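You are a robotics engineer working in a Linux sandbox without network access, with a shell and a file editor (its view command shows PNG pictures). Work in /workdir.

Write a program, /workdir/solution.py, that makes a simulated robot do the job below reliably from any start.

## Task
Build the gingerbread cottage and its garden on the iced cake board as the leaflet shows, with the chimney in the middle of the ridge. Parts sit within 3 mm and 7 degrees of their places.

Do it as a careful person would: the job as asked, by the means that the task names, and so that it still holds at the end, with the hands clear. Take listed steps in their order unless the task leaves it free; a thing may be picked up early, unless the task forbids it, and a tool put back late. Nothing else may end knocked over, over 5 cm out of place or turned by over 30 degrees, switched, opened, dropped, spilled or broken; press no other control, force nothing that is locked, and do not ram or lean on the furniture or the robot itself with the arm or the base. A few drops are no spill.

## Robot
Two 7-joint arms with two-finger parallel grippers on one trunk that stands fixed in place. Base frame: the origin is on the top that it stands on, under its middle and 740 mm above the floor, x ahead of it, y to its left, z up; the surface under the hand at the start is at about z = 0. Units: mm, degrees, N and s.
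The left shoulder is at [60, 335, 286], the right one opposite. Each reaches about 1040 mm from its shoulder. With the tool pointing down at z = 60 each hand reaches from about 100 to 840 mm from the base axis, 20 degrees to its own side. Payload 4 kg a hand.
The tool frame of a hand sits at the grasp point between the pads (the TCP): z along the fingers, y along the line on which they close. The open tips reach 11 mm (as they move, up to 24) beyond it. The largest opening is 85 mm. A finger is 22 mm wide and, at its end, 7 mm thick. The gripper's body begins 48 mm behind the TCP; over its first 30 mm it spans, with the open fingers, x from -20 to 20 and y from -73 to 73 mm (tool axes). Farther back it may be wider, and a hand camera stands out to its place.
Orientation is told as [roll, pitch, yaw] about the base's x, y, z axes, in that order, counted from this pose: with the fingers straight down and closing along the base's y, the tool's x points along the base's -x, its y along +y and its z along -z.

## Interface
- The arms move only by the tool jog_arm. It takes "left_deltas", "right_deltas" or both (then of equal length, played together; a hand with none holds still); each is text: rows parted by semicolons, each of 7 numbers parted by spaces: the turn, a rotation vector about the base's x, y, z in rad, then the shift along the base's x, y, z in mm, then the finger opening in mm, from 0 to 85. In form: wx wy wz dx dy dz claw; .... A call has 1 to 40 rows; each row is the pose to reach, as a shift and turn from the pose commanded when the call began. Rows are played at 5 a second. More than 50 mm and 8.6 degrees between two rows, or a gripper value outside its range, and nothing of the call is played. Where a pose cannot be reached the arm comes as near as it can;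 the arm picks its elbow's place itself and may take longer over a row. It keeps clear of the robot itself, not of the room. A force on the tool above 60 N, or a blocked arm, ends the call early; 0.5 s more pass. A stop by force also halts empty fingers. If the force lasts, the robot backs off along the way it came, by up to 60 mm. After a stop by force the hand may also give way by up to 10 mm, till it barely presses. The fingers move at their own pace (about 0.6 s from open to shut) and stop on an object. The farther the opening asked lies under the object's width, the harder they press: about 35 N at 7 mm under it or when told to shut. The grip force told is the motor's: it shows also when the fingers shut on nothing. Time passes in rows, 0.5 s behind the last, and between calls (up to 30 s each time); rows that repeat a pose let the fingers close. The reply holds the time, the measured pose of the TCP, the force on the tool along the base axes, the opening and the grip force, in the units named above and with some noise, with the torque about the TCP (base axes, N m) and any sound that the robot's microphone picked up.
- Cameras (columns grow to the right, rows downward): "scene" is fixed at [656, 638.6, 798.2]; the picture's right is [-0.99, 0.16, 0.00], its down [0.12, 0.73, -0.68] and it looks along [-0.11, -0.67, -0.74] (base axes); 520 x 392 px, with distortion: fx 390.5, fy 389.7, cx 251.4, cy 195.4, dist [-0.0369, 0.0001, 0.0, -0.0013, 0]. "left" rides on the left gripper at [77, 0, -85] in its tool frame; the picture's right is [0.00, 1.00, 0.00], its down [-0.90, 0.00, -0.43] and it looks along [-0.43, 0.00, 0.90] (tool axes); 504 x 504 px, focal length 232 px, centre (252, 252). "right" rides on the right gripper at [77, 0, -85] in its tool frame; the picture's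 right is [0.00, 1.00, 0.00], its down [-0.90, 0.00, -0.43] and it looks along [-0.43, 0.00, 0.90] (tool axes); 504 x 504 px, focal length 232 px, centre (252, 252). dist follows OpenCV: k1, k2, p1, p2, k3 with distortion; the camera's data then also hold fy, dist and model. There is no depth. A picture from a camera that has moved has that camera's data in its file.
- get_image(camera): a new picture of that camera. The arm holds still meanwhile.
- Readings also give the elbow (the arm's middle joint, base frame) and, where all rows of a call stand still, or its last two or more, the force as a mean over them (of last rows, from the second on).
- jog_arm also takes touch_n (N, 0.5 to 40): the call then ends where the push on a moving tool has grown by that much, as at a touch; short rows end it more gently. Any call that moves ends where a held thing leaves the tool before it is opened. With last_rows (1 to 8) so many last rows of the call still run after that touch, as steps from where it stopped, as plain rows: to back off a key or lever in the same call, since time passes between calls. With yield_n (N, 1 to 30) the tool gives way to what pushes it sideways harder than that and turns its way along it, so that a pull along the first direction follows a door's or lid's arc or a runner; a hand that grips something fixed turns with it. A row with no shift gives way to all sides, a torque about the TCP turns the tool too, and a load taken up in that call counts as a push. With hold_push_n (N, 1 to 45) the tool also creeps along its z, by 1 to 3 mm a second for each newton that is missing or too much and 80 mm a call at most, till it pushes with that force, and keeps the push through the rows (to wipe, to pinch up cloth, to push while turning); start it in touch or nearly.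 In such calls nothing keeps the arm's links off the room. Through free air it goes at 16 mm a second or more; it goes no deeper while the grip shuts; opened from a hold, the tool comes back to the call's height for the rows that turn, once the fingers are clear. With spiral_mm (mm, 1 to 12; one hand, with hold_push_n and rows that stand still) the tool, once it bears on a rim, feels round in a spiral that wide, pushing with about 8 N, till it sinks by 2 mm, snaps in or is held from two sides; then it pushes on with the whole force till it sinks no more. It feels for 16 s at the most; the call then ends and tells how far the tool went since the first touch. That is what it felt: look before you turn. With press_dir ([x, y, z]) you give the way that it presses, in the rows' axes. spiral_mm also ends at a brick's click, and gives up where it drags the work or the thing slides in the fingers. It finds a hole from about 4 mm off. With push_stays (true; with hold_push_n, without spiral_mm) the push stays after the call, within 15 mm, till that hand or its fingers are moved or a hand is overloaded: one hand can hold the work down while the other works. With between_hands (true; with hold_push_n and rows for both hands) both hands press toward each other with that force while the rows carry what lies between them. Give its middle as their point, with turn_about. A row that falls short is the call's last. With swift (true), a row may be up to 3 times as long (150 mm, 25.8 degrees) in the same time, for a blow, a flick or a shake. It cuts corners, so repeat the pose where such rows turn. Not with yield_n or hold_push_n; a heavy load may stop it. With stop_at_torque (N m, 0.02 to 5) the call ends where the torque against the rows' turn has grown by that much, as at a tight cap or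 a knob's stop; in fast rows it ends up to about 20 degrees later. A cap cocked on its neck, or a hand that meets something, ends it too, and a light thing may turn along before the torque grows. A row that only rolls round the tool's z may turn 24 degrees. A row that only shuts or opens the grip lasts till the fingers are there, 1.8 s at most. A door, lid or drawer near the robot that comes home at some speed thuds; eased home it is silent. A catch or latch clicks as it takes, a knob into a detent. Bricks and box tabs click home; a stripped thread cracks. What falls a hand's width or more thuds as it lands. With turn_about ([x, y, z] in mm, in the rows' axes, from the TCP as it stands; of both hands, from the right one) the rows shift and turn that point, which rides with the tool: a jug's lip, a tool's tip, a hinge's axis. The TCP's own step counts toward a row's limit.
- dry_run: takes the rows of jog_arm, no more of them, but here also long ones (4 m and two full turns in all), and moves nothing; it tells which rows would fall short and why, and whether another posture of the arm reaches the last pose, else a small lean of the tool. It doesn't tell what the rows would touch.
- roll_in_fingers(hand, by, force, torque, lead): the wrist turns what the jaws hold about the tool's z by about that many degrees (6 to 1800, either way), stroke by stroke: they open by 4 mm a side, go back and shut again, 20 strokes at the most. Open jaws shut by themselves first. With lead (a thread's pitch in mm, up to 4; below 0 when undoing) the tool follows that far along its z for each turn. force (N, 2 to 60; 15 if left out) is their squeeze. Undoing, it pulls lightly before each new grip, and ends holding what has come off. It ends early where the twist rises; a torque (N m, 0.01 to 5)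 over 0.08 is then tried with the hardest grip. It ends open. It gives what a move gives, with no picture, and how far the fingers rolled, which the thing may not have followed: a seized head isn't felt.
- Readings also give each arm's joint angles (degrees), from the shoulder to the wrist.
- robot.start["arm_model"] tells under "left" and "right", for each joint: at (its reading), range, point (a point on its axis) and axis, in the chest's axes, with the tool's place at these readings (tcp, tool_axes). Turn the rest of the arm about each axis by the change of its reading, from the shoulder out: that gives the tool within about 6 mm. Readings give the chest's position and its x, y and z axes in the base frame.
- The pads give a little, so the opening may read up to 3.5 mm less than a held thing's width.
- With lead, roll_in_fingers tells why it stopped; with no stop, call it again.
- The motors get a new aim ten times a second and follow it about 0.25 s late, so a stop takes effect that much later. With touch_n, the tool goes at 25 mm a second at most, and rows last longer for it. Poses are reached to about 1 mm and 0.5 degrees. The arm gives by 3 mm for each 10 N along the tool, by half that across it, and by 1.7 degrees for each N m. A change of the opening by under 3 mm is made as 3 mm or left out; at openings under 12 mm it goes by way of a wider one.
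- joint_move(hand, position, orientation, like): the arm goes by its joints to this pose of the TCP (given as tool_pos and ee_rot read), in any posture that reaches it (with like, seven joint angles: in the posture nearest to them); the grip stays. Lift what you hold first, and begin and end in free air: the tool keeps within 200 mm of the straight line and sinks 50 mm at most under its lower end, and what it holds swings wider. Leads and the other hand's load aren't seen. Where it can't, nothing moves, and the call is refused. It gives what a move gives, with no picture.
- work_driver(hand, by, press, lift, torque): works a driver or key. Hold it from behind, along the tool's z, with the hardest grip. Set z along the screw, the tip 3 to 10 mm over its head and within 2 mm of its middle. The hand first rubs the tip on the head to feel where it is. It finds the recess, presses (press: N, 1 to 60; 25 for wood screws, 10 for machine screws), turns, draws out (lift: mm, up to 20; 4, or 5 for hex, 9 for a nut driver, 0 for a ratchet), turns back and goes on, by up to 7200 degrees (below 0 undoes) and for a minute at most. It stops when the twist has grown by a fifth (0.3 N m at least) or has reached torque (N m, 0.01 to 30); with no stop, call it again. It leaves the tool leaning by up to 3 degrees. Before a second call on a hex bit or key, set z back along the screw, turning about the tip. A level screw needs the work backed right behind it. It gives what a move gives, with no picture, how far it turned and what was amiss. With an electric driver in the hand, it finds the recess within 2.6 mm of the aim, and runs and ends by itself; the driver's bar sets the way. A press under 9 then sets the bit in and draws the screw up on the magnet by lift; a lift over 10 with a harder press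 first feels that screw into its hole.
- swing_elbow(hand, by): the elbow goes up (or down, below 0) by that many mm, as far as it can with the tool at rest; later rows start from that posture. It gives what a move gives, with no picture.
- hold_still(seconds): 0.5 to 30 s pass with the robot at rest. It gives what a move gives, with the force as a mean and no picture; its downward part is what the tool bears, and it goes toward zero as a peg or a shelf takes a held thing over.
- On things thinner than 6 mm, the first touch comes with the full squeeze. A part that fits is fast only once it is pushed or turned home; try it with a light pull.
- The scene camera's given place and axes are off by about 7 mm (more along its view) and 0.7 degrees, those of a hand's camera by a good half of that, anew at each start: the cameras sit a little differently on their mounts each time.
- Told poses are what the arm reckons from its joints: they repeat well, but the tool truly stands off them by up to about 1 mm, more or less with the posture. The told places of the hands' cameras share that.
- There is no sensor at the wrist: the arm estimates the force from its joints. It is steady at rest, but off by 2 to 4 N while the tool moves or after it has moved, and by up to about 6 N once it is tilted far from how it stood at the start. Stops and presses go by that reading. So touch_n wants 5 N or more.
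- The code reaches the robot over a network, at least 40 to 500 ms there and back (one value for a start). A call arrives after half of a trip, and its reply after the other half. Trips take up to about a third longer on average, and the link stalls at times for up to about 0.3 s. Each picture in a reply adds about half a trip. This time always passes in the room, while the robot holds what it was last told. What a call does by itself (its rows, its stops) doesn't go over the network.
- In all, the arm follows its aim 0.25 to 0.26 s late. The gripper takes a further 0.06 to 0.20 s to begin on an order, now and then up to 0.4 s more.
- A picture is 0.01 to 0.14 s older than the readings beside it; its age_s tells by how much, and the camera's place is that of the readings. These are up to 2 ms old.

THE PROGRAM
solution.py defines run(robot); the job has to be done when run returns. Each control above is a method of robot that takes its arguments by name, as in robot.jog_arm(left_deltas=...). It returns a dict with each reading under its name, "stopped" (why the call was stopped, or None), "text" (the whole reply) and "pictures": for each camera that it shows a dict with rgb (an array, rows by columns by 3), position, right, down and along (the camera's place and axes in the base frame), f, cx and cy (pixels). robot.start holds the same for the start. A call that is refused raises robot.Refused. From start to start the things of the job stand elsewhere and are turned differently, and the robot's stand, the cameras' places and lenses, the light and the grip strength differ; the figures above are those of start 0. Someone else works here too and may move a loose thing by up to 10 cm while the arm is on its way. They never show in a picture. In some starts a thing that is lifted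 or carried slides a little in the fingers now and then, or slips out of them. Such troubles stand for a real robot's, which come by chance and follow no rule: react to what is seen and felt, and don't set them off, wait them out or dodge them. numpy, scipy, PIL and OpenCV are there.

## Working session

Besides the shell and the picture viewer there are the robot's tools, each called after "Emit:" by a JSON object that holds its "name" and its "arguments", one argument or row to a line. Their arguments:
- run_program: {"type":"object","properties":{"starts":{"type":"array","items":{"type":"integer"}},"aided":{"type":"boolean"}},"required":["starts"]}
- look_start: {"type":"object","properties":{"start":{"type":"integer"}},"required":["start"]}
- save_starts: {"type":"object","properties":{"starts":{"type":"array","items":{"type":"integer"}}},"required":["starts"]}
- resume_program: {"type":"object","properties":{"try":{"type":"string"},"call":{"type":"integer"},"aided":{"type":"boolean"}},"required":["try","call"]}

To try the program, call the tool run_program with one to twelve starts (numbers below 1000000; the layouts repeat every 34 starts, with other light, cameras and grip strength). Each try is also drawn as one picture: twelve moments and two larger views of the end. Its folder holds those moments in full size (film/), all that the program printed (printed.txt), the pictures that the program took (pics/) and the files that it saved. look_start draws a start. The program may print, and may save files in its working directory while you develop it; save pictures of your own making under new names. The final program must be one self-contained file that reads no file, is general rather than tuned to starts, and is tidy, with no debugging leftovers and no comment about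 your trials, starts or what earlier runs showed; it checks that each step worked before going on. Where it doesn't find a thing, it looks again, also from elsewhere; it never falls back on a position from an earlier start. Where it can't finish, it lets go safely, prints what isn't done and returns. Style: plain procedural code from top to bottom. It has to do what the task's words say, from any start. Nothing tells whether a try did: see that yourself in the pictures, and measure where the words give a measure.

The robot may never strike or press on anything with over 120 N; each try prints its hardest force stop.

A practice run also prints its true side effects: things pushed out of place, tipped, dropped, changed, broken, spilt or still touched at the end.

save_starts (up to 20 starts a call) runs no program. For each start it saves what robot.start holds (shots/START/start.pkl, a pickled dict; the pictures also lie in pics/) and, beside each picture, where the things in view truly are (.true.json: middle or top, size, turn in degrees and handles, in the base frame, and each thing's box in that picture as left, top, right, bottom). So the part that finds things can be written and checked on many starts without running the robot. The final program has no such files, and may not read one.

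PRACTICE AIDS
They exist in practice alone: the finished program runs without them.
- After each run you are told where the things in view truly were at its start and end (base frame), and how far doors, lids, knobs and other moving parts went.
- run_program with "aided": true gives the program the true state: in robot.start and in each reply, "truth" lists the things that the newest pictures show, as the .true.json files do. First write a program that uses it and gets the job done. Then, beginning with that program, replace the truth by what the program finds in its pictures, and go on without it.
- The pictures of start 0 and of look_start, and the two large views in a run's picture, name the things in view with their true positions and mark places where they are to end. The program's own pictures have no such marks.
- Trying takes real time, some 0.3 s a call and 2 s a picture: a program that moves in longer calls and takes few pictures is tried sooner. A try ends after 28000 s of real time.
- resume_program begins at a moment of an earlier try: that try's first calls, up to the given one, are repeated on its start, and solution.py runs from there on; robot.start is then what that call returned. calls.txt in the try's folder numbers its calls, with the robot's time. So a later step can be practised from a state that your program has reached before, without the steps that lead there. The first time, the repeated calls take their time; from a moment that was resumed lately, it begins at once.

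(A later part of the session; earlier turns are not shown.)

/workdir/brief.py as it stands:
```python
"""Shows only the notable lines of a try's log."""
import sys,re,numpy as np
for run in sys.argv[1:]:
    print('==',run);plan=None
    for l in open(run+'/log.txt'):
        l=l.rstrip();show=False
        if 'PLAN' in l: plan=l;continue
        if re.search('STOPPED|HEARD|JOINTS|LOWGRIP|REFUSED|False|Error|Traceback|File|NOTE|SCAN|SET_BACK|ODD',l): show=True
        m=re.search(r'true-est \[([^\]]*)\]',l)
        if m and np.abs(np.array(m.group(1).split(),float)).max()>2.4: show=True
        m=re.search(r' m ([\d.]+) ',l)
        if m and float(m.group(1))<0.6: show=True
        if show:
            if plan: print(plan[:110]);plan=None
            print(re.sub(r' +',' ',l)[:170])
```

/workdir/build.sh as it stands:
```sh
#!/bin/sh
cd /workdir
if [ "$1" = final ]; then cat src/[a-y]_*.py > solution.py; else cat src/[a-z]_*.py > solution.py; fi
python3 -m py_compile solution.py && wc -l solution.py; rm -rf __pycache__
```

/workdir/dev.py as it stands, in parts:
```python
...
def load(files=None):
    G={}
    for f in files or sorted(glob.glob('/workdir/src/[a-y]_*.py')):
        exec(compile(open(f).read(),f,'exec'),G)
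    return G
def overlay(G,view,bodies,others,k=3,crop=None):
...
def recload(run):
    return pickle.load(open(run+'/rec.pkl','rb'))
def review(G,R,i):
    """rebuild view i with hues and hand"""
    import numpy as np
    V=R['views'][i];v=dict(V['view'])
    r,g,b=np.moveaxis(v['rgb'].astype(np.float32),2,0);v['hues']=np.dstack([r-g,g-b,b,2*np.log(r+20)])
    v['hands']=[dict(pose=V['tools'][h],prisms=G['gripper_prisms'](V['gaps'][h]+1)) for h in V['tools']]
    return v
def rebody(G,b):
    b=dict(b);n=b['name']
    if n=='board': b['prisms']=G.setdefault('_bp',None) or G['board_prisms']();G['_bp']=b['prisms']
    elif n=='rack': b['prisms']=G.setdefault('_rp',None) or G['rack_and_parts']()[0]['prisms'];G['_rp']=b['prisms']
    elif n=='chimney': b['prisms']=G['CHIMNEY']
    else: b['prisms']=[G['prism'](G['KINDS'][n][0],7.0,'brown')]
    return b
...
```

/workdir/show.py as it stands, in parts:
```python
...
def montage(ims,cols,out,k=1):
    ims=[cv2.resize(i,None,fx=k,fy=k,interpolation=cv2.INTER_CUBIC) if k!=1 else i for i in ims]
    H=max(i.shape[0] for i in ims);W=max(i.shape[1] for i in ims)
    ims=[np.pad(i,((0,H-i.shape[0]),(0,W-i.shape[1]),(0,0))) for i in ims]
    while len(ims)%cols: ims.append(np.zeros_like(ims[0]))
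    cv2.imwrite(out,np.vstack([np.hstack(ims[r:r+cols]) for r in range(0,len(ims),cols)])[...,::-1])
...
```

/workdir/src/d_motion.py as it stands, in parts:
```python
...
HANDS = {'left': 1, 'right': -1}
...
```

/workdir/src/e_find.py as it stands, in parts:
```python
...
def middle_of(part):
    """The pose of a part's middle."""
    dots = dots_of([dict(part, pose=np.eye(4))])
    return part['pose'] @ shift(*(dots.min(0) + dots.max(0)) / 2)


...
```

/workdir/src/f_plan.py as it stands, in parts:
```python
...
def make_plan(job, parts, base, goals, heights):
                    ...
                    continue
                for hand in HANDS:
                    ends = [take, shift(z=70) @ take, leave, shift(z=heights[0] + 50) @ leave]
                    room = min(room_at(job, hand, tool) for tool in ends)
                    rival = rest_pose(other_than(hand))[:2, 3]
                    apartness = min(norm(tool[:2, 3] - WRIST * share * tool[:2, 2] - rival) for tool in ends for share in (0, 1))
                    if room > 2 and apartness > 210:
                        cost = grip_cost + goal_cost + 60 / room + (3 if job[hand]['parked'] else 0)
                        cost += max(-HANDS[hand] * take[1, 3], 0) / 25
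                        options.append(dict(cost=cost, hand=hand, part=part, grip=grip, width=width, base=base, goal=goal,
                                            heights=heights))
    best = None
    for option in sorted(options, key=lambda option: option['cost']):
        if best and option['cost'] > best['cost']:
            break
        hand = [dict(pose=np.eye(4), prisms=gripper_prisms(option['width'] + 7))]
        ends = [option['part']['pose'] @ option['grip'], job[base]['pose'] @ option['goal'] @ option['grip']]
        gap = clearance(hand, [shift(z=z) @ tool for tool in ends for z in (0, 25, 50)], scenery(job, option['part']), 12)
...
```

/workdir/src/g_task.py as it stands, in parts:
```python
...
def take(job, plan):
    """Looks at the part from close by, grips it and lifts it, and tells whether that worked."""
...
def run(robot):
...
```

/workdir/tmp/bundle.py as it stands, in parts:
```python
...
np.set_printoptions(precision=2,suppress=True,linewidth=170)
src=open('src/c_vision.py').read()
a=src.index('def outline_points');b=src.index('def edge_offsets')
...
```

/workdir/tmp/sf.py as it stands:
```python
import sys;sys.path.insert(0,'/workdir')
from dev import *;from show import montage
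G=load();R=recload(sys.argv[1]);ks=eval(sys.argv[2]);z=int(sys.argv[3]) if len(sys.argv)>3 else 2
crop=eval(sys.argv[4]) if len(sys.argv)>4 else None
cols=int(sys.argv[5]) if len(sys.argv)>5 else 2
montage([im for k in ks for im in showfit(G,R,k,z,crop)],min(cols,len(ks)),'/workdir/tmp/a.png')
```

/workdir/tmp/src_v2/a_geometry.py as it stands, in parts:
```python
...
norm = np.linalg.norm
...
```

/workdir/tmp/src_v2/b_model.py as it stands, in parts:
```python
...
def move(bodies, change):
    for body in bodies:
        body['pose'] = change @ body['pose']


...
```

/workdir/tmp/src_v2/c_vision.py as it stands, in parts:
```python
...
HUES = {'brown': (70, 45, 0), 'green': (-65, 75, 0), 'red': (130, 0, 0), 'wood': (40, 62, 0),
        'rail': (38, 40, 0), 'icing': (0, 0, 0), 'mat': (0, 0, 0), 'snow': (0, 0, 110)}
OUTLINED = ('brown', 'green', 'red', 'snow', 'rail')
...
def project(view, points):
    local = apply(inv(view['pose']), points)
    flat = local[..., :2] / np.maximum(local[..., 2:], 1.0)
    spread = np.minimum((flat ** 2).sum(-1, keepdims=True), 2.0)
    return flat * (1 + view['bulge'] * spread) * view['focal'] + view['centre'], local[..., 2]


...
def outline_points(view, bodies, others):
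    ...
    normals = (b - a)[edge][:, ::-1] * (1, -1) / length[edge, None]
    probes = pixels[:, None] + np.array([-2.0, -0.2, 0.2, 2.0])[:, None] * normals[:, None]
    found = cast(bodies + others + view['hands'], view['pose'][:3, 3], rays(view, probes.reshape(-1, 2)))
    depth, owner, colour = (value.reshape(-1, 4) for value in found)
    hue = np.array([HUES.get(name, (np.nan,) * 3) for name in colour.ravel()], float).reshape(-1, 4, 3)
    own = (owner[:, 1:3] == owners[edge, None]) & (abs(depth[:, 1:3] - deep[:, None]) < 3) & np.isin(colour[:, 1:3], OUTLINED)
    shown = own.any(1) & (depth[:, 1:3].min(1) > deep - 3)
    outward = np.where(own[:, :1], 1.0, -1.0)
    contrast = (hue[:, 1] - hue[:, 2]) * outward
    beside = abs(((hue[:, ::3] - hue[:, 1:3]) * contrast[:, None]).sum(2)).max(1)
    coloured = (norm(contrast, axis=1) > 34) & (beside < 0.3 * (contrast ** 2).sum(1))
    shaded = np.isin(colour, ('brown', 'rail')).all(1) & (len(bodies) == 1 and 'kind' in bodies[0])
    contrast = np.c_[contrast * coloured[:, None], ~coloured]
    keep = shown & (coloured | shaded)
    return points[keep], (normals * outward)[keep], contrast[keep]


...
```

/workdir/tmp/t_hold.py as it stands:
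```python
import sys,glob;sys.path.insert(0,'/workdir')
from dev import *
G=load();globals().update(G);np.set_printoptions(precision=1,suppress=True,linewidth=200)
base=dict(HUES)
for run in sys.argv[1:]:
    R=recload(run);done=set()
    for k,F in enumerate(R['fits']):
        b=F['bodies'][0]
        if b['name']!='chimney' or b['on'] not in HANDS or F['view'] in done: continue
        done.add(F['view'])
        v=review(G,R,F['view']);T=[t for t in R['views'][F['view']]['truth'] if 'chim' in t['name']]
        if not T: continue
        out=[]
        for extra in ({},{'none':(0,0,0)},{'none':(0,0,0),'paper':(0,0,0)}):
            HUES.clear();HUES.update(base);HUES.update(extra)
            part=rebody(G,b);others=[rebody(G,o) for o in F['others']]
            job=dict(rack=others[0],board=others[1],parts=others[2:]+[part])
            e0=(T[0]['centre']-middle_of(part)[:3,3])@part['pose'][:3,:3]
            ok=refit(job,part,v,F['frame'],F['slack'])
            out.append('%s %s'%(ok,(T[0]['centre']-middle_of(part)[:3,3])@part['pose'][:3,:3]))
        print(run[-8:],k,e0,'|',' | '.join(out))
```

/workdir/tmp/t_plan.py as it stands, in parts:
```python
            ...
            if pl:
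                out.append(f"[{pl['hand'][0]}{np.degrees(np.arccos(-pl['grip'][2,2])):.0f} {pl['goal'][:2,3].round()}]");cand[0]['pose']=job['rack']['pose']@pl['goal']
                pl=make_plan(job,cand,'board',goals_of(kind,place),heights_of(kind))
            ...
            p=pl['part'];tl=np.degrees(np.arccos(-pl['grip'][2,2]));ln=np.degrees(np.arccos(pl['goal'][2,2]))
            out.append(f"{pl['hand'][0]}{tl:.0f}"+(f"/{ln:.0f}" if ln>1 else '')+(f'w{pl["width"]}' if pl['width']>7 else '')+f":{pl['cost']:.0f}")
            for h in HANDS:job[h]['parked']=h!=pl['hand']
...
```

```bash
cd /workdir && python3 - <<'EOF'
def sub(f,a,b):
    s=open(f).read(); assert s.count(a)==1,(f,a,s.count(a)); open(f,'w').write(s.replace(a,b))
sub('src/c_vision.py',"""'mat': (0, 0, 0), 'snow'""","""'mat': (0, 0, 0), 'none': (0, 0, 0), 'snow'""")
sub('src/c_vision.py',"""    contrast = (hue[:, 1] - hue[:, 2]) * outward
""","""    contrast = (hue[:, 1] - hue[:, 2]) * outward
    contrast[norm(contrast[:, :2], axis=1) > 34, 2] = 0
""")
s=open('tmp/t_hold.py').read()
s=s.replace("for extra in ({},{'none':(0,0,0)},{'none':(0,0,0),'paper':(0,0,0)}):","for extra in ({},):")
s=s.replace("print(run[-8:],k,e0,'|',' | '.join(out))","e=(T[0]['centre']-middle_of(part)[:3,3]);n+=1;(norm(e)>2.3 or not ok) and print(run[-8:],k,e0,'|',' | '.join(out))").replace("base=dict(HUES)","base=dict(HUES);n=0")
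open('tmp/t_hold.py','w').write(s+"print(n)\n")
EOF
python3 tmp/t_hold.py runs/015_start{8,13,15,16,17,11,12,6,14,18,19} ; python3 tmp/sf.py runs/015_start16 "[186,214,217,218]" 3 "(150,170,350,370)" 4
```

```text
_start16 143 [-0.8 -2.1 -1.8] | True [-1.4 -1.3 -1.6]
_start16 145 [ 0.1 -1.8  0.4] | False [ 0.1 -1.8  0.4]
_start16 148 [ 4.2 -1.1 -3.1] | False [ 4.2 -1.1 -3.1]
_start16 150 [ 2.9 -0.9 -0.3] | False [ 2.9 -0.9 -0.3]
_start16 153 [10.4 -1.1 -0.5] | False [10.4 -1.1 -0.5]
_start16 155 [ 9.4 -1.3 -1.8] | True [-1.4 -1.4 -1.2]
_start16 184 [-0.9 -0.9 -1.7] | True [-1.5 -0.9 -1.5]
_start16 186 [ 0.3 -1.7 -0. ] | False [ 0.3 -1.7 -0. ]
_start16 189 [-2.3 -1.4 -4.1] | False [-2.3 -1.4 -4.1]
_start16 191 [-2.1 -2.1 -2.2] | False [-2.1 -2.1 -2.2]
_start16 193 [-1.2 -2.3 -2.6] | False [-1.2 -2.3 -2.6]
_start16 195 [-0.9 -1.4 -2.7] | False [-0.9 -1.4 -2.7]
_start16 198 [-1.5 -1.3 -2.7] | False [-1.5 -1.3 -2.7]
_start16 200 [-1.3 -1.5 -2.8] | False [-1.3 -1.5 -2.8]
_start16 203 [-1.5 -1.4 -2.1] | False [-1.5 -1.4 -2.1]
_start16 205 [-1.9 -0.8 -4.6] | True [-1.9 -0.9 -1.6]
_start16 208 [-0.9 -1.6 -1.8] | True [-1.  -1.6 -1.9]
_start16 214 [ 0.8 -1.5  0.5] | False [ 0.8 -1.5  0.5]
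_start16 217 [-0.3 -1.3  0.1] | False [-0.3 -1.3  0.1]
_start16 220 [ 9.3 -2.  -0.5] | False [ 9.3 -2.  -0.5]
_start16 222 [ 8.1 -2.  -2.2] | True [-2.5 -1.5 -0.8]
_start16 227 [-1.8 -1.4 -0.3] | True [-2.  -1.4 -0.4]
70
```

View /workdir/tmp/a.png

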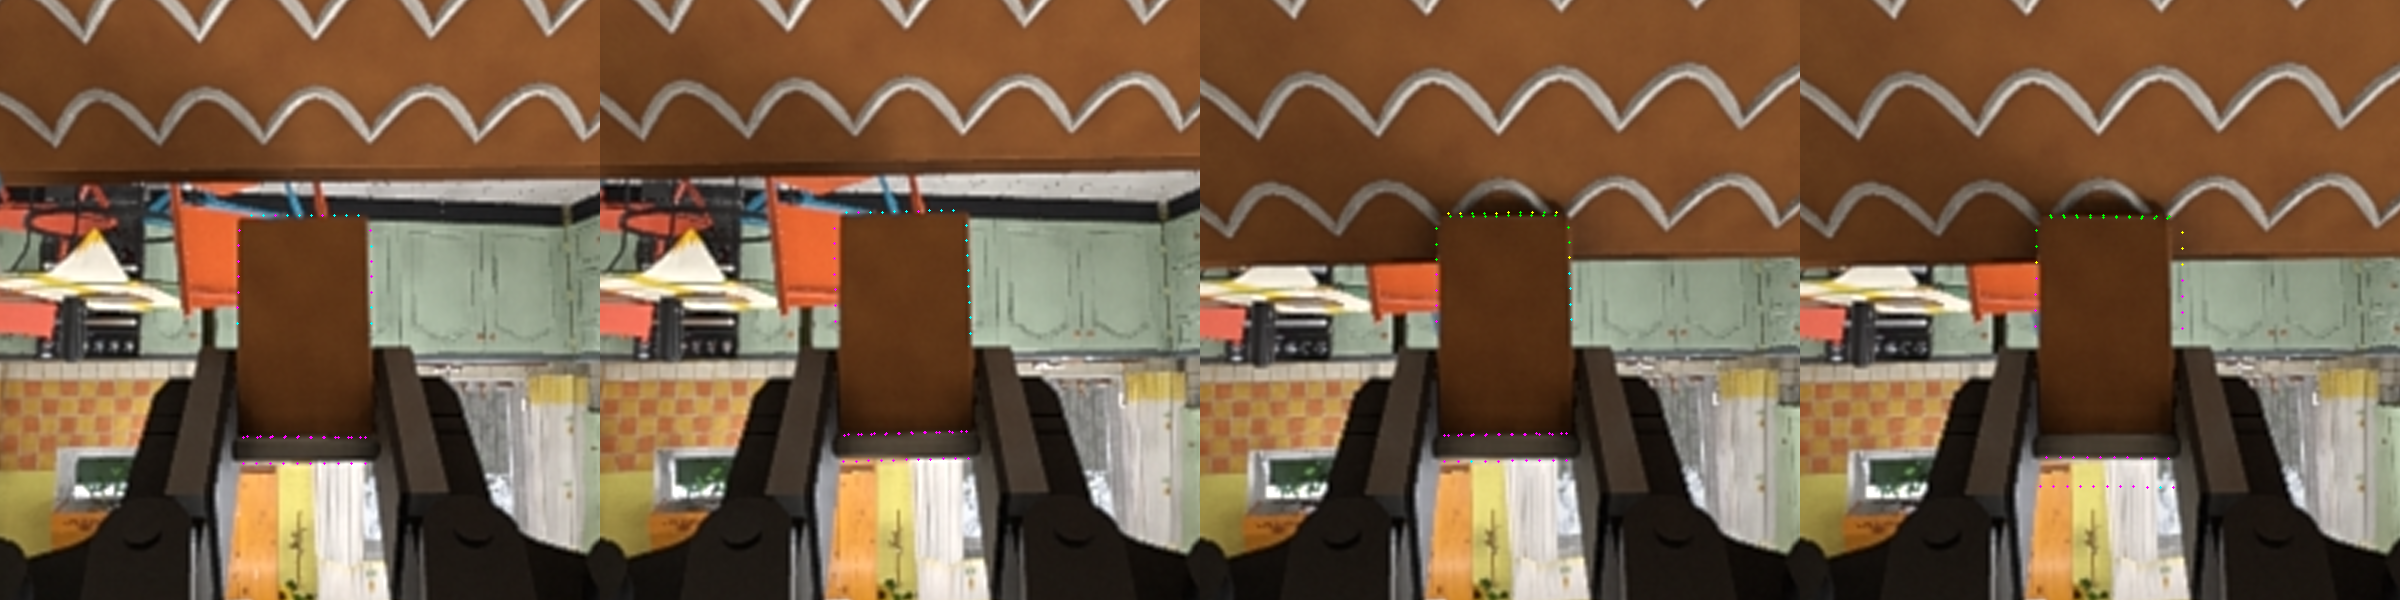

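```bash
cd /workdir && python3 - <<'EOF'
def sub(f,a,b):
    s=open(f).read(); assert s.count(a)==1,(f,a,s.count(a)); open(f,'w').write(s.replace(a,b))
sub('src/c_vision.py',"""    contrast[norm(contrast[:, :2], axis=1) > 34, 2] = 0
""","")
sub('src/f_plan.py',"""                        cost += max(-HANDS[hand] * take[1, 3], 0) / 25
""","""                        cost += max(-HANDS[hand] * take[1, 3], 0) / 25 + 40 * max(-leave[2, 0] - 0.45, 0)
""")
sub('tmp/t_plan.py',"""f":{pl['cost']:.0f}")""","""f":{pl['cost']:.0f}"+('LOW' if (job['board']['pose']@pl['goal']@pl['grip'])[2,0]<-0.45 else ''))""")
sub('tmp/t_plan.py',"""{pl['goal'][:2,3].round()}]")""","""{pl['goal'][:2,3].round()} {pl['cost']:.0f}]")""")
EOF
(timeout 570 python3 tmp/t_plan.py "[7,8,9,13,15]" > tmp/p1.txt 2>&1 &) ; timeout 570 python3 tmp/t_plan.py "[16,17,20,24,28,30]" > tmp/p2.txt 2>&1; sleep 8; cat tmp/p1.txt tmp/p2.txt | cut -d' ' -f1,9-15
```

```text
7 [l90 [ 40. 370.] 55] l45w24:24 l0:2
8 [l90 [ 40. 370.] 56] l45w24:19 l0:2
9 l55w24:24 l0:2 l0:17 r0:5 r0:2 r0:2 r0w26:1
13 [l90 [ 40. 370.] 62] l45w24:23 l0:2
15 [l90 [120. 370.] 56] l55w24:22 l0:2 l0:16
16 l55w24:25 l0:2 l0:16 r0:5 r0:2 r0:2 r0w26:2
17 [l90 [  40. -370.] 57] r45w24:20
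20 [l90 [120. 370.] 61] l55w24:24 l0:2 l0:17
24 [l90 [ 40. 370.] 53] l45w24:23 l0:2
28 [l90 [120. 370.] 51] l55w24:23 l0:2 l0:16
30 [l90 [ 40. 370.] 52] l45w24:23 l0:2
```

```bash
cd /workdir && ./build.sh
```

```text
1270 solution.py
```

Emit:
{"name": "run_program", "arguments": {
  "starts": [8,13,16],
  "aided": true
}}

```text
start 8: the program ran to its end; ended at 923 s after 290 calls; force stops 0; side effects: none; picture: runs/016_start8/film.png
truly, at the start (base frame, mm): iced cake board middle [456.0, 21.0, 20.0], turned 44.0 degrees; gingerbread side wall middle [282.0, -151.0, 38.0], turned 44.0 degrees; gingerbread side wall middle [637.0, 186.0, 38.0], turned 44.0 degrees; gingerbread door gable middle [192.0, -57.0, 66.0], turned 44.0 degrees; gingerbread window gable middle [548.0, 281.0, 66.0], turned 44.0 degrees; gingerbread roof slab middle [237.0, -104.0, 53.0], turned 44.0 degrees; gingerbread roof slab middle [592.0, 233.0, 53.0], turned 44.0 degrees; gingerbread lower tree half middle [660.0, 118.0, 42.0], turned 44.0 degrees; gingerbread upper tree half middle [729.0, 184.0, 52.0], turned 44.0 degrees; gingerbread tall sunflower middle [254.0, -267.0, 56.0], turned 44.0 degrees; gingerbread short sunflower middle [305.0, -219.0, 41.0], turned 44.0 degrees; gingerbread short sunflower middle [356.0, -171.0, 41.0], turned 44.0 degrees; gingerbread cat middle [317.0, -297.0, 36.0], turned 44.0 degrees; gingerbread fence middle [386.0, -232.0, 25.0], turned 44.0 degrees; gingerbread fence middle [712.0, 78.0, 25.0], turned 44.0 degrees; gingerbread chimney middle [498.0, 338.0, 16.0], turned 139.0 degrees
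truly, at the end (base frame, mm): iced cake board middle [456.0, 21.0, 20.0], turned 44.0 degrees; gingerbread side wall middle [454.0, 81.0, 52.0], turned 134.0 degrees; gingerbread side wall middle [396.0, 26.0, 52.0], turned -46.0 degrees; gingerbread door gable middle [455.0, 21.0, 80.0], turned 44.0 degrees; gingerbread window gable middle [394.0, 85.0, 80.0], turned 43.0 degrees; gingerbread roof slab middle [450.0, 76.0, 108.0], turned 134.0 degrees; gingerbread roof slab middle [400.0, 29.0, 108.0], turned -46.0 degrees; gingerbread lower tree half middle [660.0, 118.0, 42.0], turned 44.0 degrees; gingerbread upper tree half middle [729.0, 184.0, 52.0], turned 44.0 degrees; gingerbread tall sunflower middle [254.0, -267.0, 56.0], turned 44.0 degrees; gingerbread short sunflower middle [305.0, -219.0, 41.0], turned 44.0 degrees; gingerbread short sunflower middle [356.0, -171.0, 41.0], turned 44.0 degrees; gingerbread cat middle [317.0, -297.0, 36.0], turned 44.0 degrees; gingerbread fence middle [386.0, -232.0, 25.0], turned 44.0 degrees; gingerbread fence middle [712.0, 78.0, 25.0], turned 44.0 degrees; gingerbread chimney middle [655.0, 354.0, 25.0], turned 124.0 degrees
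Stopped: the chimney is not in its place. Not in place: chimney, lower tree half, upper tree half, tall sunflower, short sunflower, short sunflower, cat, fence, fence.

start 13: the program ran to its end; ended at 817 s after 367 calls; force stops 0; side effects: none; picture: runs/016_start13/film.png
truly, at the start (base frame, mm): iced cake board middle [455.0, -8.0, 20.0], turned 92.0 degrees; gingerbread side wall middle [467.0, -252.0, 38.0], turned 92.0 degrees; gingerbread side wall middle [452.0, 237.0, 38.0], turned 92.0 degrees; gingerbread door gable middle [337.0, -256.0, 66.0], turned 92.0 degrees; gingerbread window gable middle [322.0, 234.0, 66.0], turned 92.0 degrees; gingerbread roof slab middle [402.0, -254.0, 53.0], turned 92.0 degrees; gingerbread roof slab middle [387.0, 236.0, 53.0], turned 92.0 degrees; gingerbread lower tree half middle [518.0, 209.0, 42.0], turned 92.0 degrees; gingerbread upper tree half middle [515.0, 304.0, 52.0], turned 92.0 degrees; gingerbread tall sunflower middle [535.0, -350.0, 56.0], turned 92.0 degrees; gingerbread short sunflower middle [533.0, -280.0, 41.0], turned 92.0 degrees; gingerbread short sunflower middle [531.0, -210.0, 41.0], turned 92.0 degrees; gingerbread cat middle [599.0, -323.0, 36.0], turned 92.0 degrees; gingerbread fence middle [596.0, -228.0, 25.0], turned 92.0 degrees; gingerbread fence middle [583.0, 221.0, 25.0], turned 92.0 degrees; gingerbread chimney middle [653.0, 322.0, 16.0], turned 139.0 degrees
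truly, at the end (base frame, mm): iced cake board middle [455.0, -8.0, 20.0], turned 92.0 degrees; gingerbread side wall middle [408.0, 31.0, 52.0], turned -178.0 degrees; gingerbread side wall middle [411.0, -49.0, 52.0], turned -178.0 degrees; gingerbread door gable middle [454.0, -8.0, 80.0], turned 92.0 degrees; gingerbread window gable middle [366.0, -11.0, 80.0], turned 92.0 degrees; gingerbread roof slab middle [408.0, 25.0, 108.0], turned -178.0 degrees; gingerbread roof slab middle [411.0, -43.0, 108.0], turned 2.0 degrees; gingerbread lower tree half middle [391.0, 98.0, 56.0], turned -88.0 degrees; gingerbread upper tree half middle [390.0, 98.0, 66.0], turned -178.0 degrees; gingerbread tall sunflower middle [378.0, -122.0, 70.0], turned -88.0 degrees; gingerbread short sunflower middle [458.0, -119.0, 55.0], turned 92.0 degrees; gingerbread short sunflower middle [482.0, 106.0, 55.0], turned 92.0 degrees; gingerbread cat middle [506.0, -53.0, 50.0], turned 92.0 degrees; gingerbread fence middle [555.0, -90.0, 39.0], turned 92.0 degrees; gingerbread fence middle [550.0, 81.0, 39.0], turned 92.0 degrees; gingerbread chimney middle [409.0, -9.0, 155.0], turned 92.0 degrees

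start 16: the program ran to its end; ended at 779 s after 372 calls; force stops 0; side effects: none; picture: runs/016_start16/film.png
truly, at the start (base frame, mm): iced cake board middle [508.0, -24.0, 20.0], turned 10.0 degrees; gingerbread side wall middle [511.0, -259.0, 38.0], turned 90.0 degrees; gingerbread side wall middle [511.0, 231.0, 38.0], turned 90.0 degrees; gingerbread door gable middle [381.0, -259.0, 66.0], turned 90.0 degrees; gingerbread window gable middle [381.0, 231.0, 66.0], turned 90.0 degrees; gingerbread roof slab middle [446.0, -259.0, 53.0], turned 90.0 degrees; gingerbread roof slab middle [446.0, 231.0, 53.0], turned 90.0 degrees; gingerbread lower tree half middle [576.0, 201.0, 42.0], turned 90.0 degrees; gingerbread upper tree half middle [576.0, 296.0, 52.0], turned 90.0 degrees; gingerbread tall sunflower middle [576.0, -359.0, 56.0], turned 90.0 degrees; gingerbread short sunflower middle [576.0, -289.0, 41.0], turned 90.0 degrees; gingerbread short sunflower middle [576.0, -219.0, 41.0], turned 90.0 degrees; gingerbread cat middle [641.0, -334.0, 36.0], turned 90.0 degrees; gingerbread fence middle [641.0, -239.0, 25.0], turned 90.0 degrees; gingerbread fence middle [641.0, 211.0, 25.0], turned 90.0 degrees; gingerbread chimney middle [686.0, 454.0, 16.0], turned -98.0 degrees
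truly, at the end (base frame, mm): iced cake board middle [508.0, -24.0, 20.0], turned 10.0 degrees; gingerbread side wall middle [540.0, 28.0, 52.0], turned 101.0 degrees; gingerbread side wall middle [462.0, 13.0, 52.0], turned 101.0 degrees; gingerbread door gable middle [510.0, -22.0, 80.0], turned 10.0 degrees; gingerbread window gable middle [493.0, 64.0, 80.0], turned 10.0 degrees; gingerbread roof slab middle [535.0, 27.0, 108.0], turned 101.0 degrees; gingerbread roof slab middle [468.0, 15.0, 108.0], turned -79.0 degrees; gingerbread lower tree half middle [605.0, 54.0, 56.0], turned -170.0 degrees; gingerbread upper tree half middle [605.0, 55.0, 66.0], turned 100.0 degrees; gingerbread tall sunflower middle [385.0, 35.0, 70.0], turned 10.0 degrees; gingerbread short sunflower middle [399.0, -45.0, 55.0], turned -170.0 degrees; gingerbread short sunflower middle [624.0, -34.0, 55.0], turned -169.0 degrees; gingerbread fence middle [442.0, -135.0, 39.0], turned 10.0 degrees; gingerbread fence middle [609.0, -105.0, 39.0], turned -170.0 degrees; gingerbread chimney middle [501.0, 21.0, 155.0], turned -169.0 degrees; sponge middle [365.0, 655.0, 156.0]
```

```bash
cd /workdir && python3 check.py runs/016_start*; python3 brief.py runs/016_start13 runs/016_start16 | cut -c1-170; sed -n '/PLAN chimney/,$p' runs/016_start8/log.txt | grep -v -E "fit.*(board|rack) m 0.[6-9]" | cut -c1-190 | head -90
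```

```text
runs/016_start13 OK  | worst 1.5 mm (cat), yaw 0, tilt 0 364 END real 1193
runs/016_start16 OK  | worst 2.4 mm (door gable), yaw 1, tilt 0 369 END real 1119
runs/016_start8 BAD chimney: 400.2mm yaw 80 tilt 88; lower tree half: 169.9mm yaw 0 tilt 0; upper tree half: 241.6mm yaw -90 tilt 0; tall sunflower: 276.1mm yaw 0 tilt 0; short sunflower: 116.7mm yaw 0 tilt 0; short sunflower: 320.0mm yaw 0 tilt 0; cat: 285.3mm yaw 0 tilt 0; fence: 146.1mm yaw 0 tilt 0; fence: 144.8mm yaw 0 tilt 0  | worst 400.2 mm (chimney), yaw 90, tilt 88 287 END real 1199
== runs/016_start13
7 fit 0 v 1 board m 0.15 [ -3.16 -0.49 -10.73 -1.43 -1.05 0.4 ]
9 fit 2 v 2 board m 0.22 [ 2.32 -3.79 3.03 0.57 0.67 0.09]
11 fit 4 v 3 board m 0.26 [-3.99 -0.39 4.6 0.16 -0.22 -0.04]
15 fit 6 v 4 board m 0.25 [ 1.58 4.84 4.16 0.03 -0.32 -0.03]
140 PLAN roof slab ('right', 'board', 'tilt 0 w 7.0 cost 11') t 325.1 real 381
151 fit 79 v 42 door gable m 0.55 [-0.01 -0.27 0. 0.04 0.01 -0.18] true-est [ 0. -0. 0.2] yaw 0 tilt 0
154 fit 84 v 43 door gable m 0.45 [-0. -0.06 -0.01 -0. -0. -0.13] true-est [0.1 0. 0.4] yaw 0 tilt 0
156 SCAN roof slab gain 2.5 [-0. 1. 0.]
156 fit 88 v 44 door gable m 0.35 [-0.05 -0.11 0. -0.01 -0. -0.14] true-est [-0. 0.2 0.4] yaw 0 tilt 0
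168 PLAN chimney ('left', 'rack', 'tilt 70 w 24 cost 41') t 388.0 real 460
170 fit 99 v 48 chimney m 0.32 [-1.55 -1.14 -0.21 0.01 0.05 6.65] true-est [ -1.2 -1.3 -18.9] yaw -1 tilt 88
179 SCAN chimney gain 2.2 [-2. 3. -3.]
184 PLAN chimney ('left', 'board', 'tilt 45 w 24 cost 19') t 424.6 real 502
186 fit 106 v 52 chimney m 0.00 [0. 0. 0. 0. 0. 0.] true-est [ -3.1 -464.1 227.3] yaw 56 tilt 88
197 SCAN chimney gain 2.4 [-1. -5. 1.]
222 PLAN upper tree half ('left', 'board', 'tilt 0 w 7.0 cost 16') t 508.3 real 638
233 SCAN upper tree half gain 4.0 [-0. -3. 0.]
233 fit 127 v 64 upper tree half m 0.93 [-0.57 0.12 -0.98 0.16 1.3 0.01] true-est [-0.1 -0.9 -3.4] yaw 0 tilt 0
233 watch True slid [-1.2 -0.16 4.35 -0.47 1.42 -0.03] off [-0.74 -0.98 77.71 -0.48 1.49 -0.06] aside 0.0 true-est [-0.1 -0.9 -3.4] yaw 0 tilt 0 F 4.2
235 fit 129 v 65 upper tree half m 0.93 [-0.09 -0.01 -0.29 -0.08 0.17 0.01] true-est [-0.8 -0.5 -4.1] yaw 0 tilt 2
235 watch True slid [-1.35 -0.05 4.64 -0.39 1.6 -0.04] off [ 0.58 -1.03 74.41 0.11 -0.3 -0.17] aside -0.0 true-est [-0.8 -0.5 -4.1] yaw 0 tilt 2 F 4.3
238 fit 131 v 66 upper tree half m 0.78 [ 0.05 0.01 0.14 0.03 -0.07 0. ] true-est [-0.9 -0.5 -3.4] yaw 0 tilt 1
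238 SCAN upper tree half gain 2.1 [ 0. -3. 0.]
238 watch True slid [-1.31 -0.09 4.5 -0.42 1.53 -0.04] off [-0.17 0.16 58.43 -0.42 0.11 -0.08] aside 0.0 true-est [-0.9 -0.5 -3.4] yaw 0 tilt 1 F 4.4
240 fit 133 v 67 upper tree half m 0.77 [-0.03 0.1 0.03 0.04 -0.05 0.01] true-est [-0.5 -1.1 -4.1] yaw -0 tilt 1
240 watch True slid [-1.22 -0.04 4.46 -0.46 1.48 -0.06] off [ 0.27 0.44 26.03 -0.04 0.43 0.39] aside 0.0 true-est [-0.5 -1.1 -4.1] yaw -0 tilt 1 F 4.3
246 fit 137 v 69 upper tree half m 0.54 [ 0.56 0.34 -0.12 -0.07 0.44 -0.12] true-est [-0.5 -0.7 0.1] yaw 0 tilt 0
246 PLAN tall sunflower ('right', 'board', 'tilt 0 w 7.0 cost 5') t 561.4 real 733
264 SCAN tall sunflower gain 2.1 [-0. -1. 0.]
284 PLAN short sunflower ('right', 'board', 'tilt 0 w 7.0 cost 2') t 652.8 real 892
286 SCAN short sunflower gain 4.0 [-0. 1. -0.]
340 PLAN fence ('left', 'board', 'tilt 0 w 7.0 cost 9') t 766.5 real 1106
358 fit 189 v 98 fence m 0.52 [ 0.08 0.33 0.02 0.08 -0. 0.21] true-est [ 0.9 -0.5 0.9] yaw 1 tilt 0
== runs/016_start16
113 PLAN roof slab ('left', 'board', 'tilt 12 w 7.0 cost 6') t 240.4 real 263
127 LOWER False
133 LOWER False
146 PLAN roof slab ('right', 'board', 'tilt 0 w 7.0 cost 11') t 297.7 real 368
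172 fit 103 v 50 board m 0.00 [ 0. -0. 0. 0. 0. -0.]
172 fit 104 v 50 board m 0.04 [ 2.07 4.31 0.01 -0.05 0.02 -0.46]
174 fit 107 v 51 rack m 0.00 [-0. 0. 0. -0. -0. 0.]
174 fit 108 v 51 rack m 0.01 [-0.28 0.12 0. -0. 0. 0.23]
174 PLAN chimney ('left', 'rack', 'tilt 90 w 24 cost 44') t 362.8 real 449
176 fit 110 v 52 rack m 0.00 [-0. 0. 0. -0. 0. -0.]
176 fit 111 v 52 rack m 0.01 [-1.07 0.25 0.06 0.03 -0.01 0.71]
187 SCAN chimney gain 2.1 [-1. 2. 0.]
190 SCAN chimney gain 4.1 [ 0. 0. -1.]
192 PLAN chimney ('left', 'board', 'tilt 45 w 24 cost 19') t 399.0 real 485
195 fit 120 v 56 chimney m 0.19 [ 0.96 -0.46 -0. 0. 0. -1.61] true-est [115.8 -9.9 833.8] yaw 48 tilt 88
195 fit 121 v 56 chimney m 0.25 [ 0.62 -0.28 0. 0. 0. -0.9 ] true-est [105.7 -10.3 848. ] yaw 47 tilt 88
211 SCAN chimney gain 2.4 [ 0. -4. 1.]
233 PLAN upper tree half ('left', 'board', 'tilt 0 w 7.0 cost 20') t 489.1 real 618
242 fit 141 v 68 upper tree half m 0.85 [ 0.02 -0.12 -0.26 -0.36 0.25 0. ] true-est [-2.6 -0.9 0.9] yaw -0 tilt 0
242 watch True slid [-0.38 0.41 0.26 0.36 0.25 -0. ] off [-0.85 0.56 74.52 0.22 0.06 0.08] aside -0.0 true-est [-2.6 -0.9 0.9] yaw -0 tilt 0 F 2.9
253 PLAN tall sunflower ('right', 'board', 'tilt 0 w 7.0 cost 5') t 525.1 real 680
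267 SCAN tall sunflower gain 2.8 [ 2. -3. -2.]
271 PLAN short sunflower ('right', 'board', 'tilt 0 w 7.0 cost 2') t 561.9 real 738
273 SCAN short sunflower gain 4.0 [0. 1. 0.]
329 PLAN fence ('right', 'board', 'tilt 0 w 7.0 cost 7') t 681.6 real 948
342 SCAN fence gain 2.1 [-0. 1. -0.]
349 PLAN fence ('left', 'board', 'tilt 12 w 7.0 cost 15') t 722.6 real 1024
363 SCAN fence gain 2.8 [ 0. 1. -0.]
149 PLAN chimney None t 343.3 real 415
149 PLAN chimney ('left', 'rack', 'tilt 90 w 24 cost 53') t 343.3 real 422
151   fit 96 v 48 rack m 1.00 [-0.49 -0.76  0.17  0.07  0.01  0.06] 
151   fit 97 v 48 chimney m 0.86 [ 0.08  0.88 -0.64 -0.12 -0.18 -5.06] true-est [-1.1  1.  -1.1] yaw 1 tilt 88
151   spot yes [497.81 339.42  14.96] true-est [ 1.1 -1.  -1.1] yaw 1 tilt 88
156   squeeze True 23.4 23.9 2.7
158  TAKE True
160   fit 99 v 50 chimney m 0.83 [-0.04 -0.13  0.2   0.05 -0.09 -0.09] true-est [ 1.7 -0.6 -1.9] yaw 1 tilt 88
160   watch True slid [-0.25  0.19  0.05  0.09  0.09 -0.05] off [18.58  0.13  0.82 -0.11  0.34  0.05] aside 0.0 true-est [ 1.7 -0.6 -1.9] yaw 1 tilt 88 F 2.6
160  HOVER True
163   fit 101 v 51 chimney m 0.82 [-0.07  0.01  0.14  0.   -0.13  0.01] true-est [ 1.3 -1.1 -1.7] yaw 4 tilt 88
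163   watch True slid [-0.46  0.18  0.15  0.09  0.22 -0.05] off [ 0.3   0.69  0.24 -0.04 -0.24 -0.38] aside -0.0 true-est [ 1.3 -1.1 -1.7] yaw 4 tilt 88 F 3.2
163  LOWER True
165  PUT True
165 PLAN chimney ('left', 'board', 'tilt 45 w 24 cost 18') t 383.8 real 459
167   swing left like [-29.  41. -14.  72. -37.  62. -88.] got [ 0.  0.  2. -0. -1.  1.  1.] 
169   fit 102 v 52 rack m 0.56 [ 2.44 -0.35  0.18 -0.02  0.13  0.17] 
169   SEARCH [343.77 180.72] -16
169   fit 103 v 52 rack m 0.10 [-2.4  -0.35 -0.25 -0.12  0.11 -0.41] 
169   spot no [654.55 355.45  23.54] 
171   SEARCH [371.2  118.72] -19
171   fit 105 v 53 rack m 0.07 [-4.82 -0.39 -0.34 -0.03  0.16 -1.34] 
171   fit 106 v 53 chimney m 0.10 [ 0.75 -1.14  0.2  -0.    0.02  1.49] true-est [122.    6.6 231.4] yaw 39 tilt 88
171   fit 107 v 53 chimney m 0.22 [ 1.4   0.83  0.06 -0.01  0.03 -1.32] true-est [  4.   77.  151.6] yaw 4 tilt 88
171   spot no [654.55 355.45  23.54] 
173   spot no [654.55 355.45  23.54] 
173  TAKE False
175   swing left like [  3.  46. -13.  45.   9.  89. 124.] got [-1.  0. -1.  0.  1. -0. -0.] 
177   fit 109 v 55 board m 0.00 [-0.  0.  0.  0. -0.  0.] 
177   SEARCH [576.51 140.26] 36
177   fit 110 v 55 board m 0.01 [-0.56  0.66 -0.04 -0.01 -0.    0.24] 
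177   fit 112 v 55 chimney m 0.90 [-0.37  0.03 -0.14  0.14 -0.07  3.12] true-est [-0.6  0.1 -0.7] yaw 6 tilt 88
177   spot yes [654.73 354.62  24.46] true-est [ 0.6 -0.1 -0.7] yaw 6 tilt 88
179   fit 114 v 56 chimney m 0.91 [ 0.24  0.42 -0.57  0.04  0.32  3.99] true-est [-1.   1.2 -1.4] yaw -8 tilt 88
179   spot yes [655.24 355.83  24.03] true-est [ 1.  -1.2 -1.4] yaw -8 tilt 88
179 PLAN chimney ('left', 'board', 'tilt 45 w 24 cost 19') t 436.8 real 518
181   swing left like [-29.  41. -15.  72. -37.  61. -89.] got [ 0.  0.  2. -1. -1.  1.  1.] 
183   SEARCH [346.86 177.89] -17
183   fit 116 v 57 rack m 0.03 [-2.03 -0.46 -0.05 -0.02  0.02 -0.05] 
183   spot no [655.24 355.83  24.03] 
185   fit 118 v 58 chimney m 0.11 [ 0.14  0.62  0.07 -0.01  0.02 -0.41] true-est [134.3   7.  221.9] yaw 40 tilt 88
185   fit 119 v 58 chimney m 0.21 [ 1.   -0.09  0.28  0.04  0.02 -1.07] true-est [  4.3  74.8 152.9] yaw 5 tilt 88
185   spot no [655.24 355.83  24.03] 
187   spot no [655.24 355.83  24.03] 
187  TAKE False
189   swing left like [  4.  46. -13.  45.   9.  89. 124.] got [-1. -0. -1.  1.  0. -1.  0.] 
191   fit 121 v 60 board m 0.00 [-0.  0.  0.  0. -0.  0.] 
191   SEARCH [576.51 136.26] 40
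191   fit 122 v 60 board m 0.01 [-2.37 -0.94  0.01  0.01 -0.02  0.4 ] 
191   fit 124 v 60 chimney m 0.88 [-0.38  0.27 -0.12  0.11 -0.09  2.92] true-est [-0.5 -0.2 -0.5] yaw 6 tilt 88
191   spot yes [654.54 354.33  24.48] true-est [ 0.5  0.2 -0.5] yaw 6 tilt 88
193   fit 126 v 61 chimney m 0.87 [-0.25 -0.07 -0.65  0.08  0.34  4.04] true-est [-1.1  0.9 -1.2] yaw -8 tilt 88
193   spot yes [655.06 355.48  23.95] true-est [ 1.1 -0.9 -1.2] yaw -8 tilt 88
193 PLAN chimney ('left', 'board', 'tilt 45 w 24 cost 19') t 493.9 real 586
195   swing left like [-29.  40. -15.  72. -37.  61. -89.] got [ 0.  1.  2. -1. -1.  1.  1.] 
197   fit 127 v 62 rack m 0.51 [ 1.49 -0.32  0.02 -0.11  0.24  0.07] 
197   SEARCH [344.62 177.87] -16
197   fit 128 v 62 rack m 0.07 [-2.34 -1.91  0.08 -0.02 -0.03  0.19] 
197   spot no [655.06 355.48  23.95] 
199   fit 129 v 63 rack m 0.57 [ 1.17 -1.36 -0.01 -0.13  0.12  0.07] 
199   SEARCH [377.42 130.57] -19
199   fit 130 v 63 rack m 0.05 [-0.74 -0.52 -0.5  -0.21  0.14 -0.04] 
199   fit 131 v 63 chimney m 0.10 [ 0.78  0.13  0.2  -0.01  0.03  0.1 ] true-est [131.6   6.8 223.9] yaw 40 tilt 88
199   fit 132 v 63 chimney m 0.21 [ 0.91 -0.19  0.29  0.05  0.01 -1.09] true-est [  4.3  74.8 153.4] yaw 6 tilt 88
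199   spot no [655.06 355.48  23.95] 
201   spot no [655.06 355.48  23.95] 
201  TAKE False
203   swing left like [  4.  46. -13.  45.   9.  89. 124.] got [-1.  0. -1.  0.  1. -0. -0.] 
205   fit 134 v 65 board m 0.00 [-0.  0.  0.  0.  0.  0.] 
205   SEARCH [576.51 140.26] 36
205   fit 135 v 65 board m 0.01 [-0.88  0.68  0.06  0.01 -0.01  0.28] 
205   fit 137 v 65 chimney m 0.88 [-0.34  0.1  -0.15  0.12 -0.02  3.16] true-est [-0.6 -0.1 -0.6] yaw 4 tilt 88
205   spot yes [654.56 354.42  24.45] true-est [ 0.6  0.1 -0.6] yaw 4 tilt 88
207   fit 139 v 66 chimney m 0.91 [-0.22 -0.17 -0.56  0.06  0.29  3.96] true-est [-1.  1. -1.] yaw -7 tilt 88
207   spot yes [655.26 355.43  24.04] true-est [ 1. -1. -1.] yaw -7 tilt 88
207 PLAN chimney ('left', 'board', 'tilt 45 w 24 cost 19') t 550.8 real 662
209   swing left like [-29.  41. -15.  72. -37.  61. -89.] got [ 0.  0.  1. -1. -1.  1.  1.] 
211   SEARCH [344.88 177.9 ] -16
211   fit 141 v 67 rack m 0.06 [-4.77 -0.46 -0.11 -0.05  0.04 -0.51] 
211   spot no [655.26 355.43  24.04] 
213   SEARCH [377.97 128.63] -19
213   fit 143 v 68 rack m 0.05 [ 3.3   0.97 -0.29 -0.16  0.1   0.67] 
213   fit 144 v 68 chimney m 0.19 [ 1.64  1.23 -0.01  0.01 -0.02 -2.76] true-est [  3.9  80.  154. ] yaw 8 tilt 88
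213   spot no [655.26 355.43  24.04] 
215   spot no [655.26 355.43  24.04] 
215  TAKE False
217   swing left like [  4.  46. -13.  45.   9.  89. 124.] got [-1.  0. -1.  0.  1. -0.  0.] 
219   fit 146 v 70 board m 0.00 [-0.  0.  0.  0. -0.  0.] 
219   SEARCH [574.51 110.26] 22
219   fit 147 v 70 board m 0.00 [-0.96 -3.8   0.05  0.02 -0.01 -0.46] 
```

```bash
cd /workdir && cat > tmp/t_c9.py <<'EOF'
import sys;sys.path.insert(0,'/workdir')
from dev import *;from show import montage
G=load();globals().update(G);np.set_printoptions(precision=1,suppress=True,linewidth=200)
run=sys.argv[1];R=recload(run);ims=[]
for k in eval(sys.argv[2]):
    F=R['fits'][k];v=review(G,R,F['view']);b=rebody(G,F['bodies'][0]);O=[rebody(G,o) for o in F['others']]
    x,y=project(v,middle_of(b)[:3,3])[0].astype(int);x=min(max(x,45),459);y=min(max(y,45),459)
    ims.append(overlay(G,v,[b],O,5,(x-45,y-45,x+45,y+45)));move([b],F['change'])
    ims.append(overlay(G,v,[b],O,5,(x-45,y-45,x+45,y+45)))
montage(ims,4,'tmp/a.png')
EOF
python3 tmp/t_c9.py runs/016_start8 "[112,114,97,126]"
```

```text
(no output)
```

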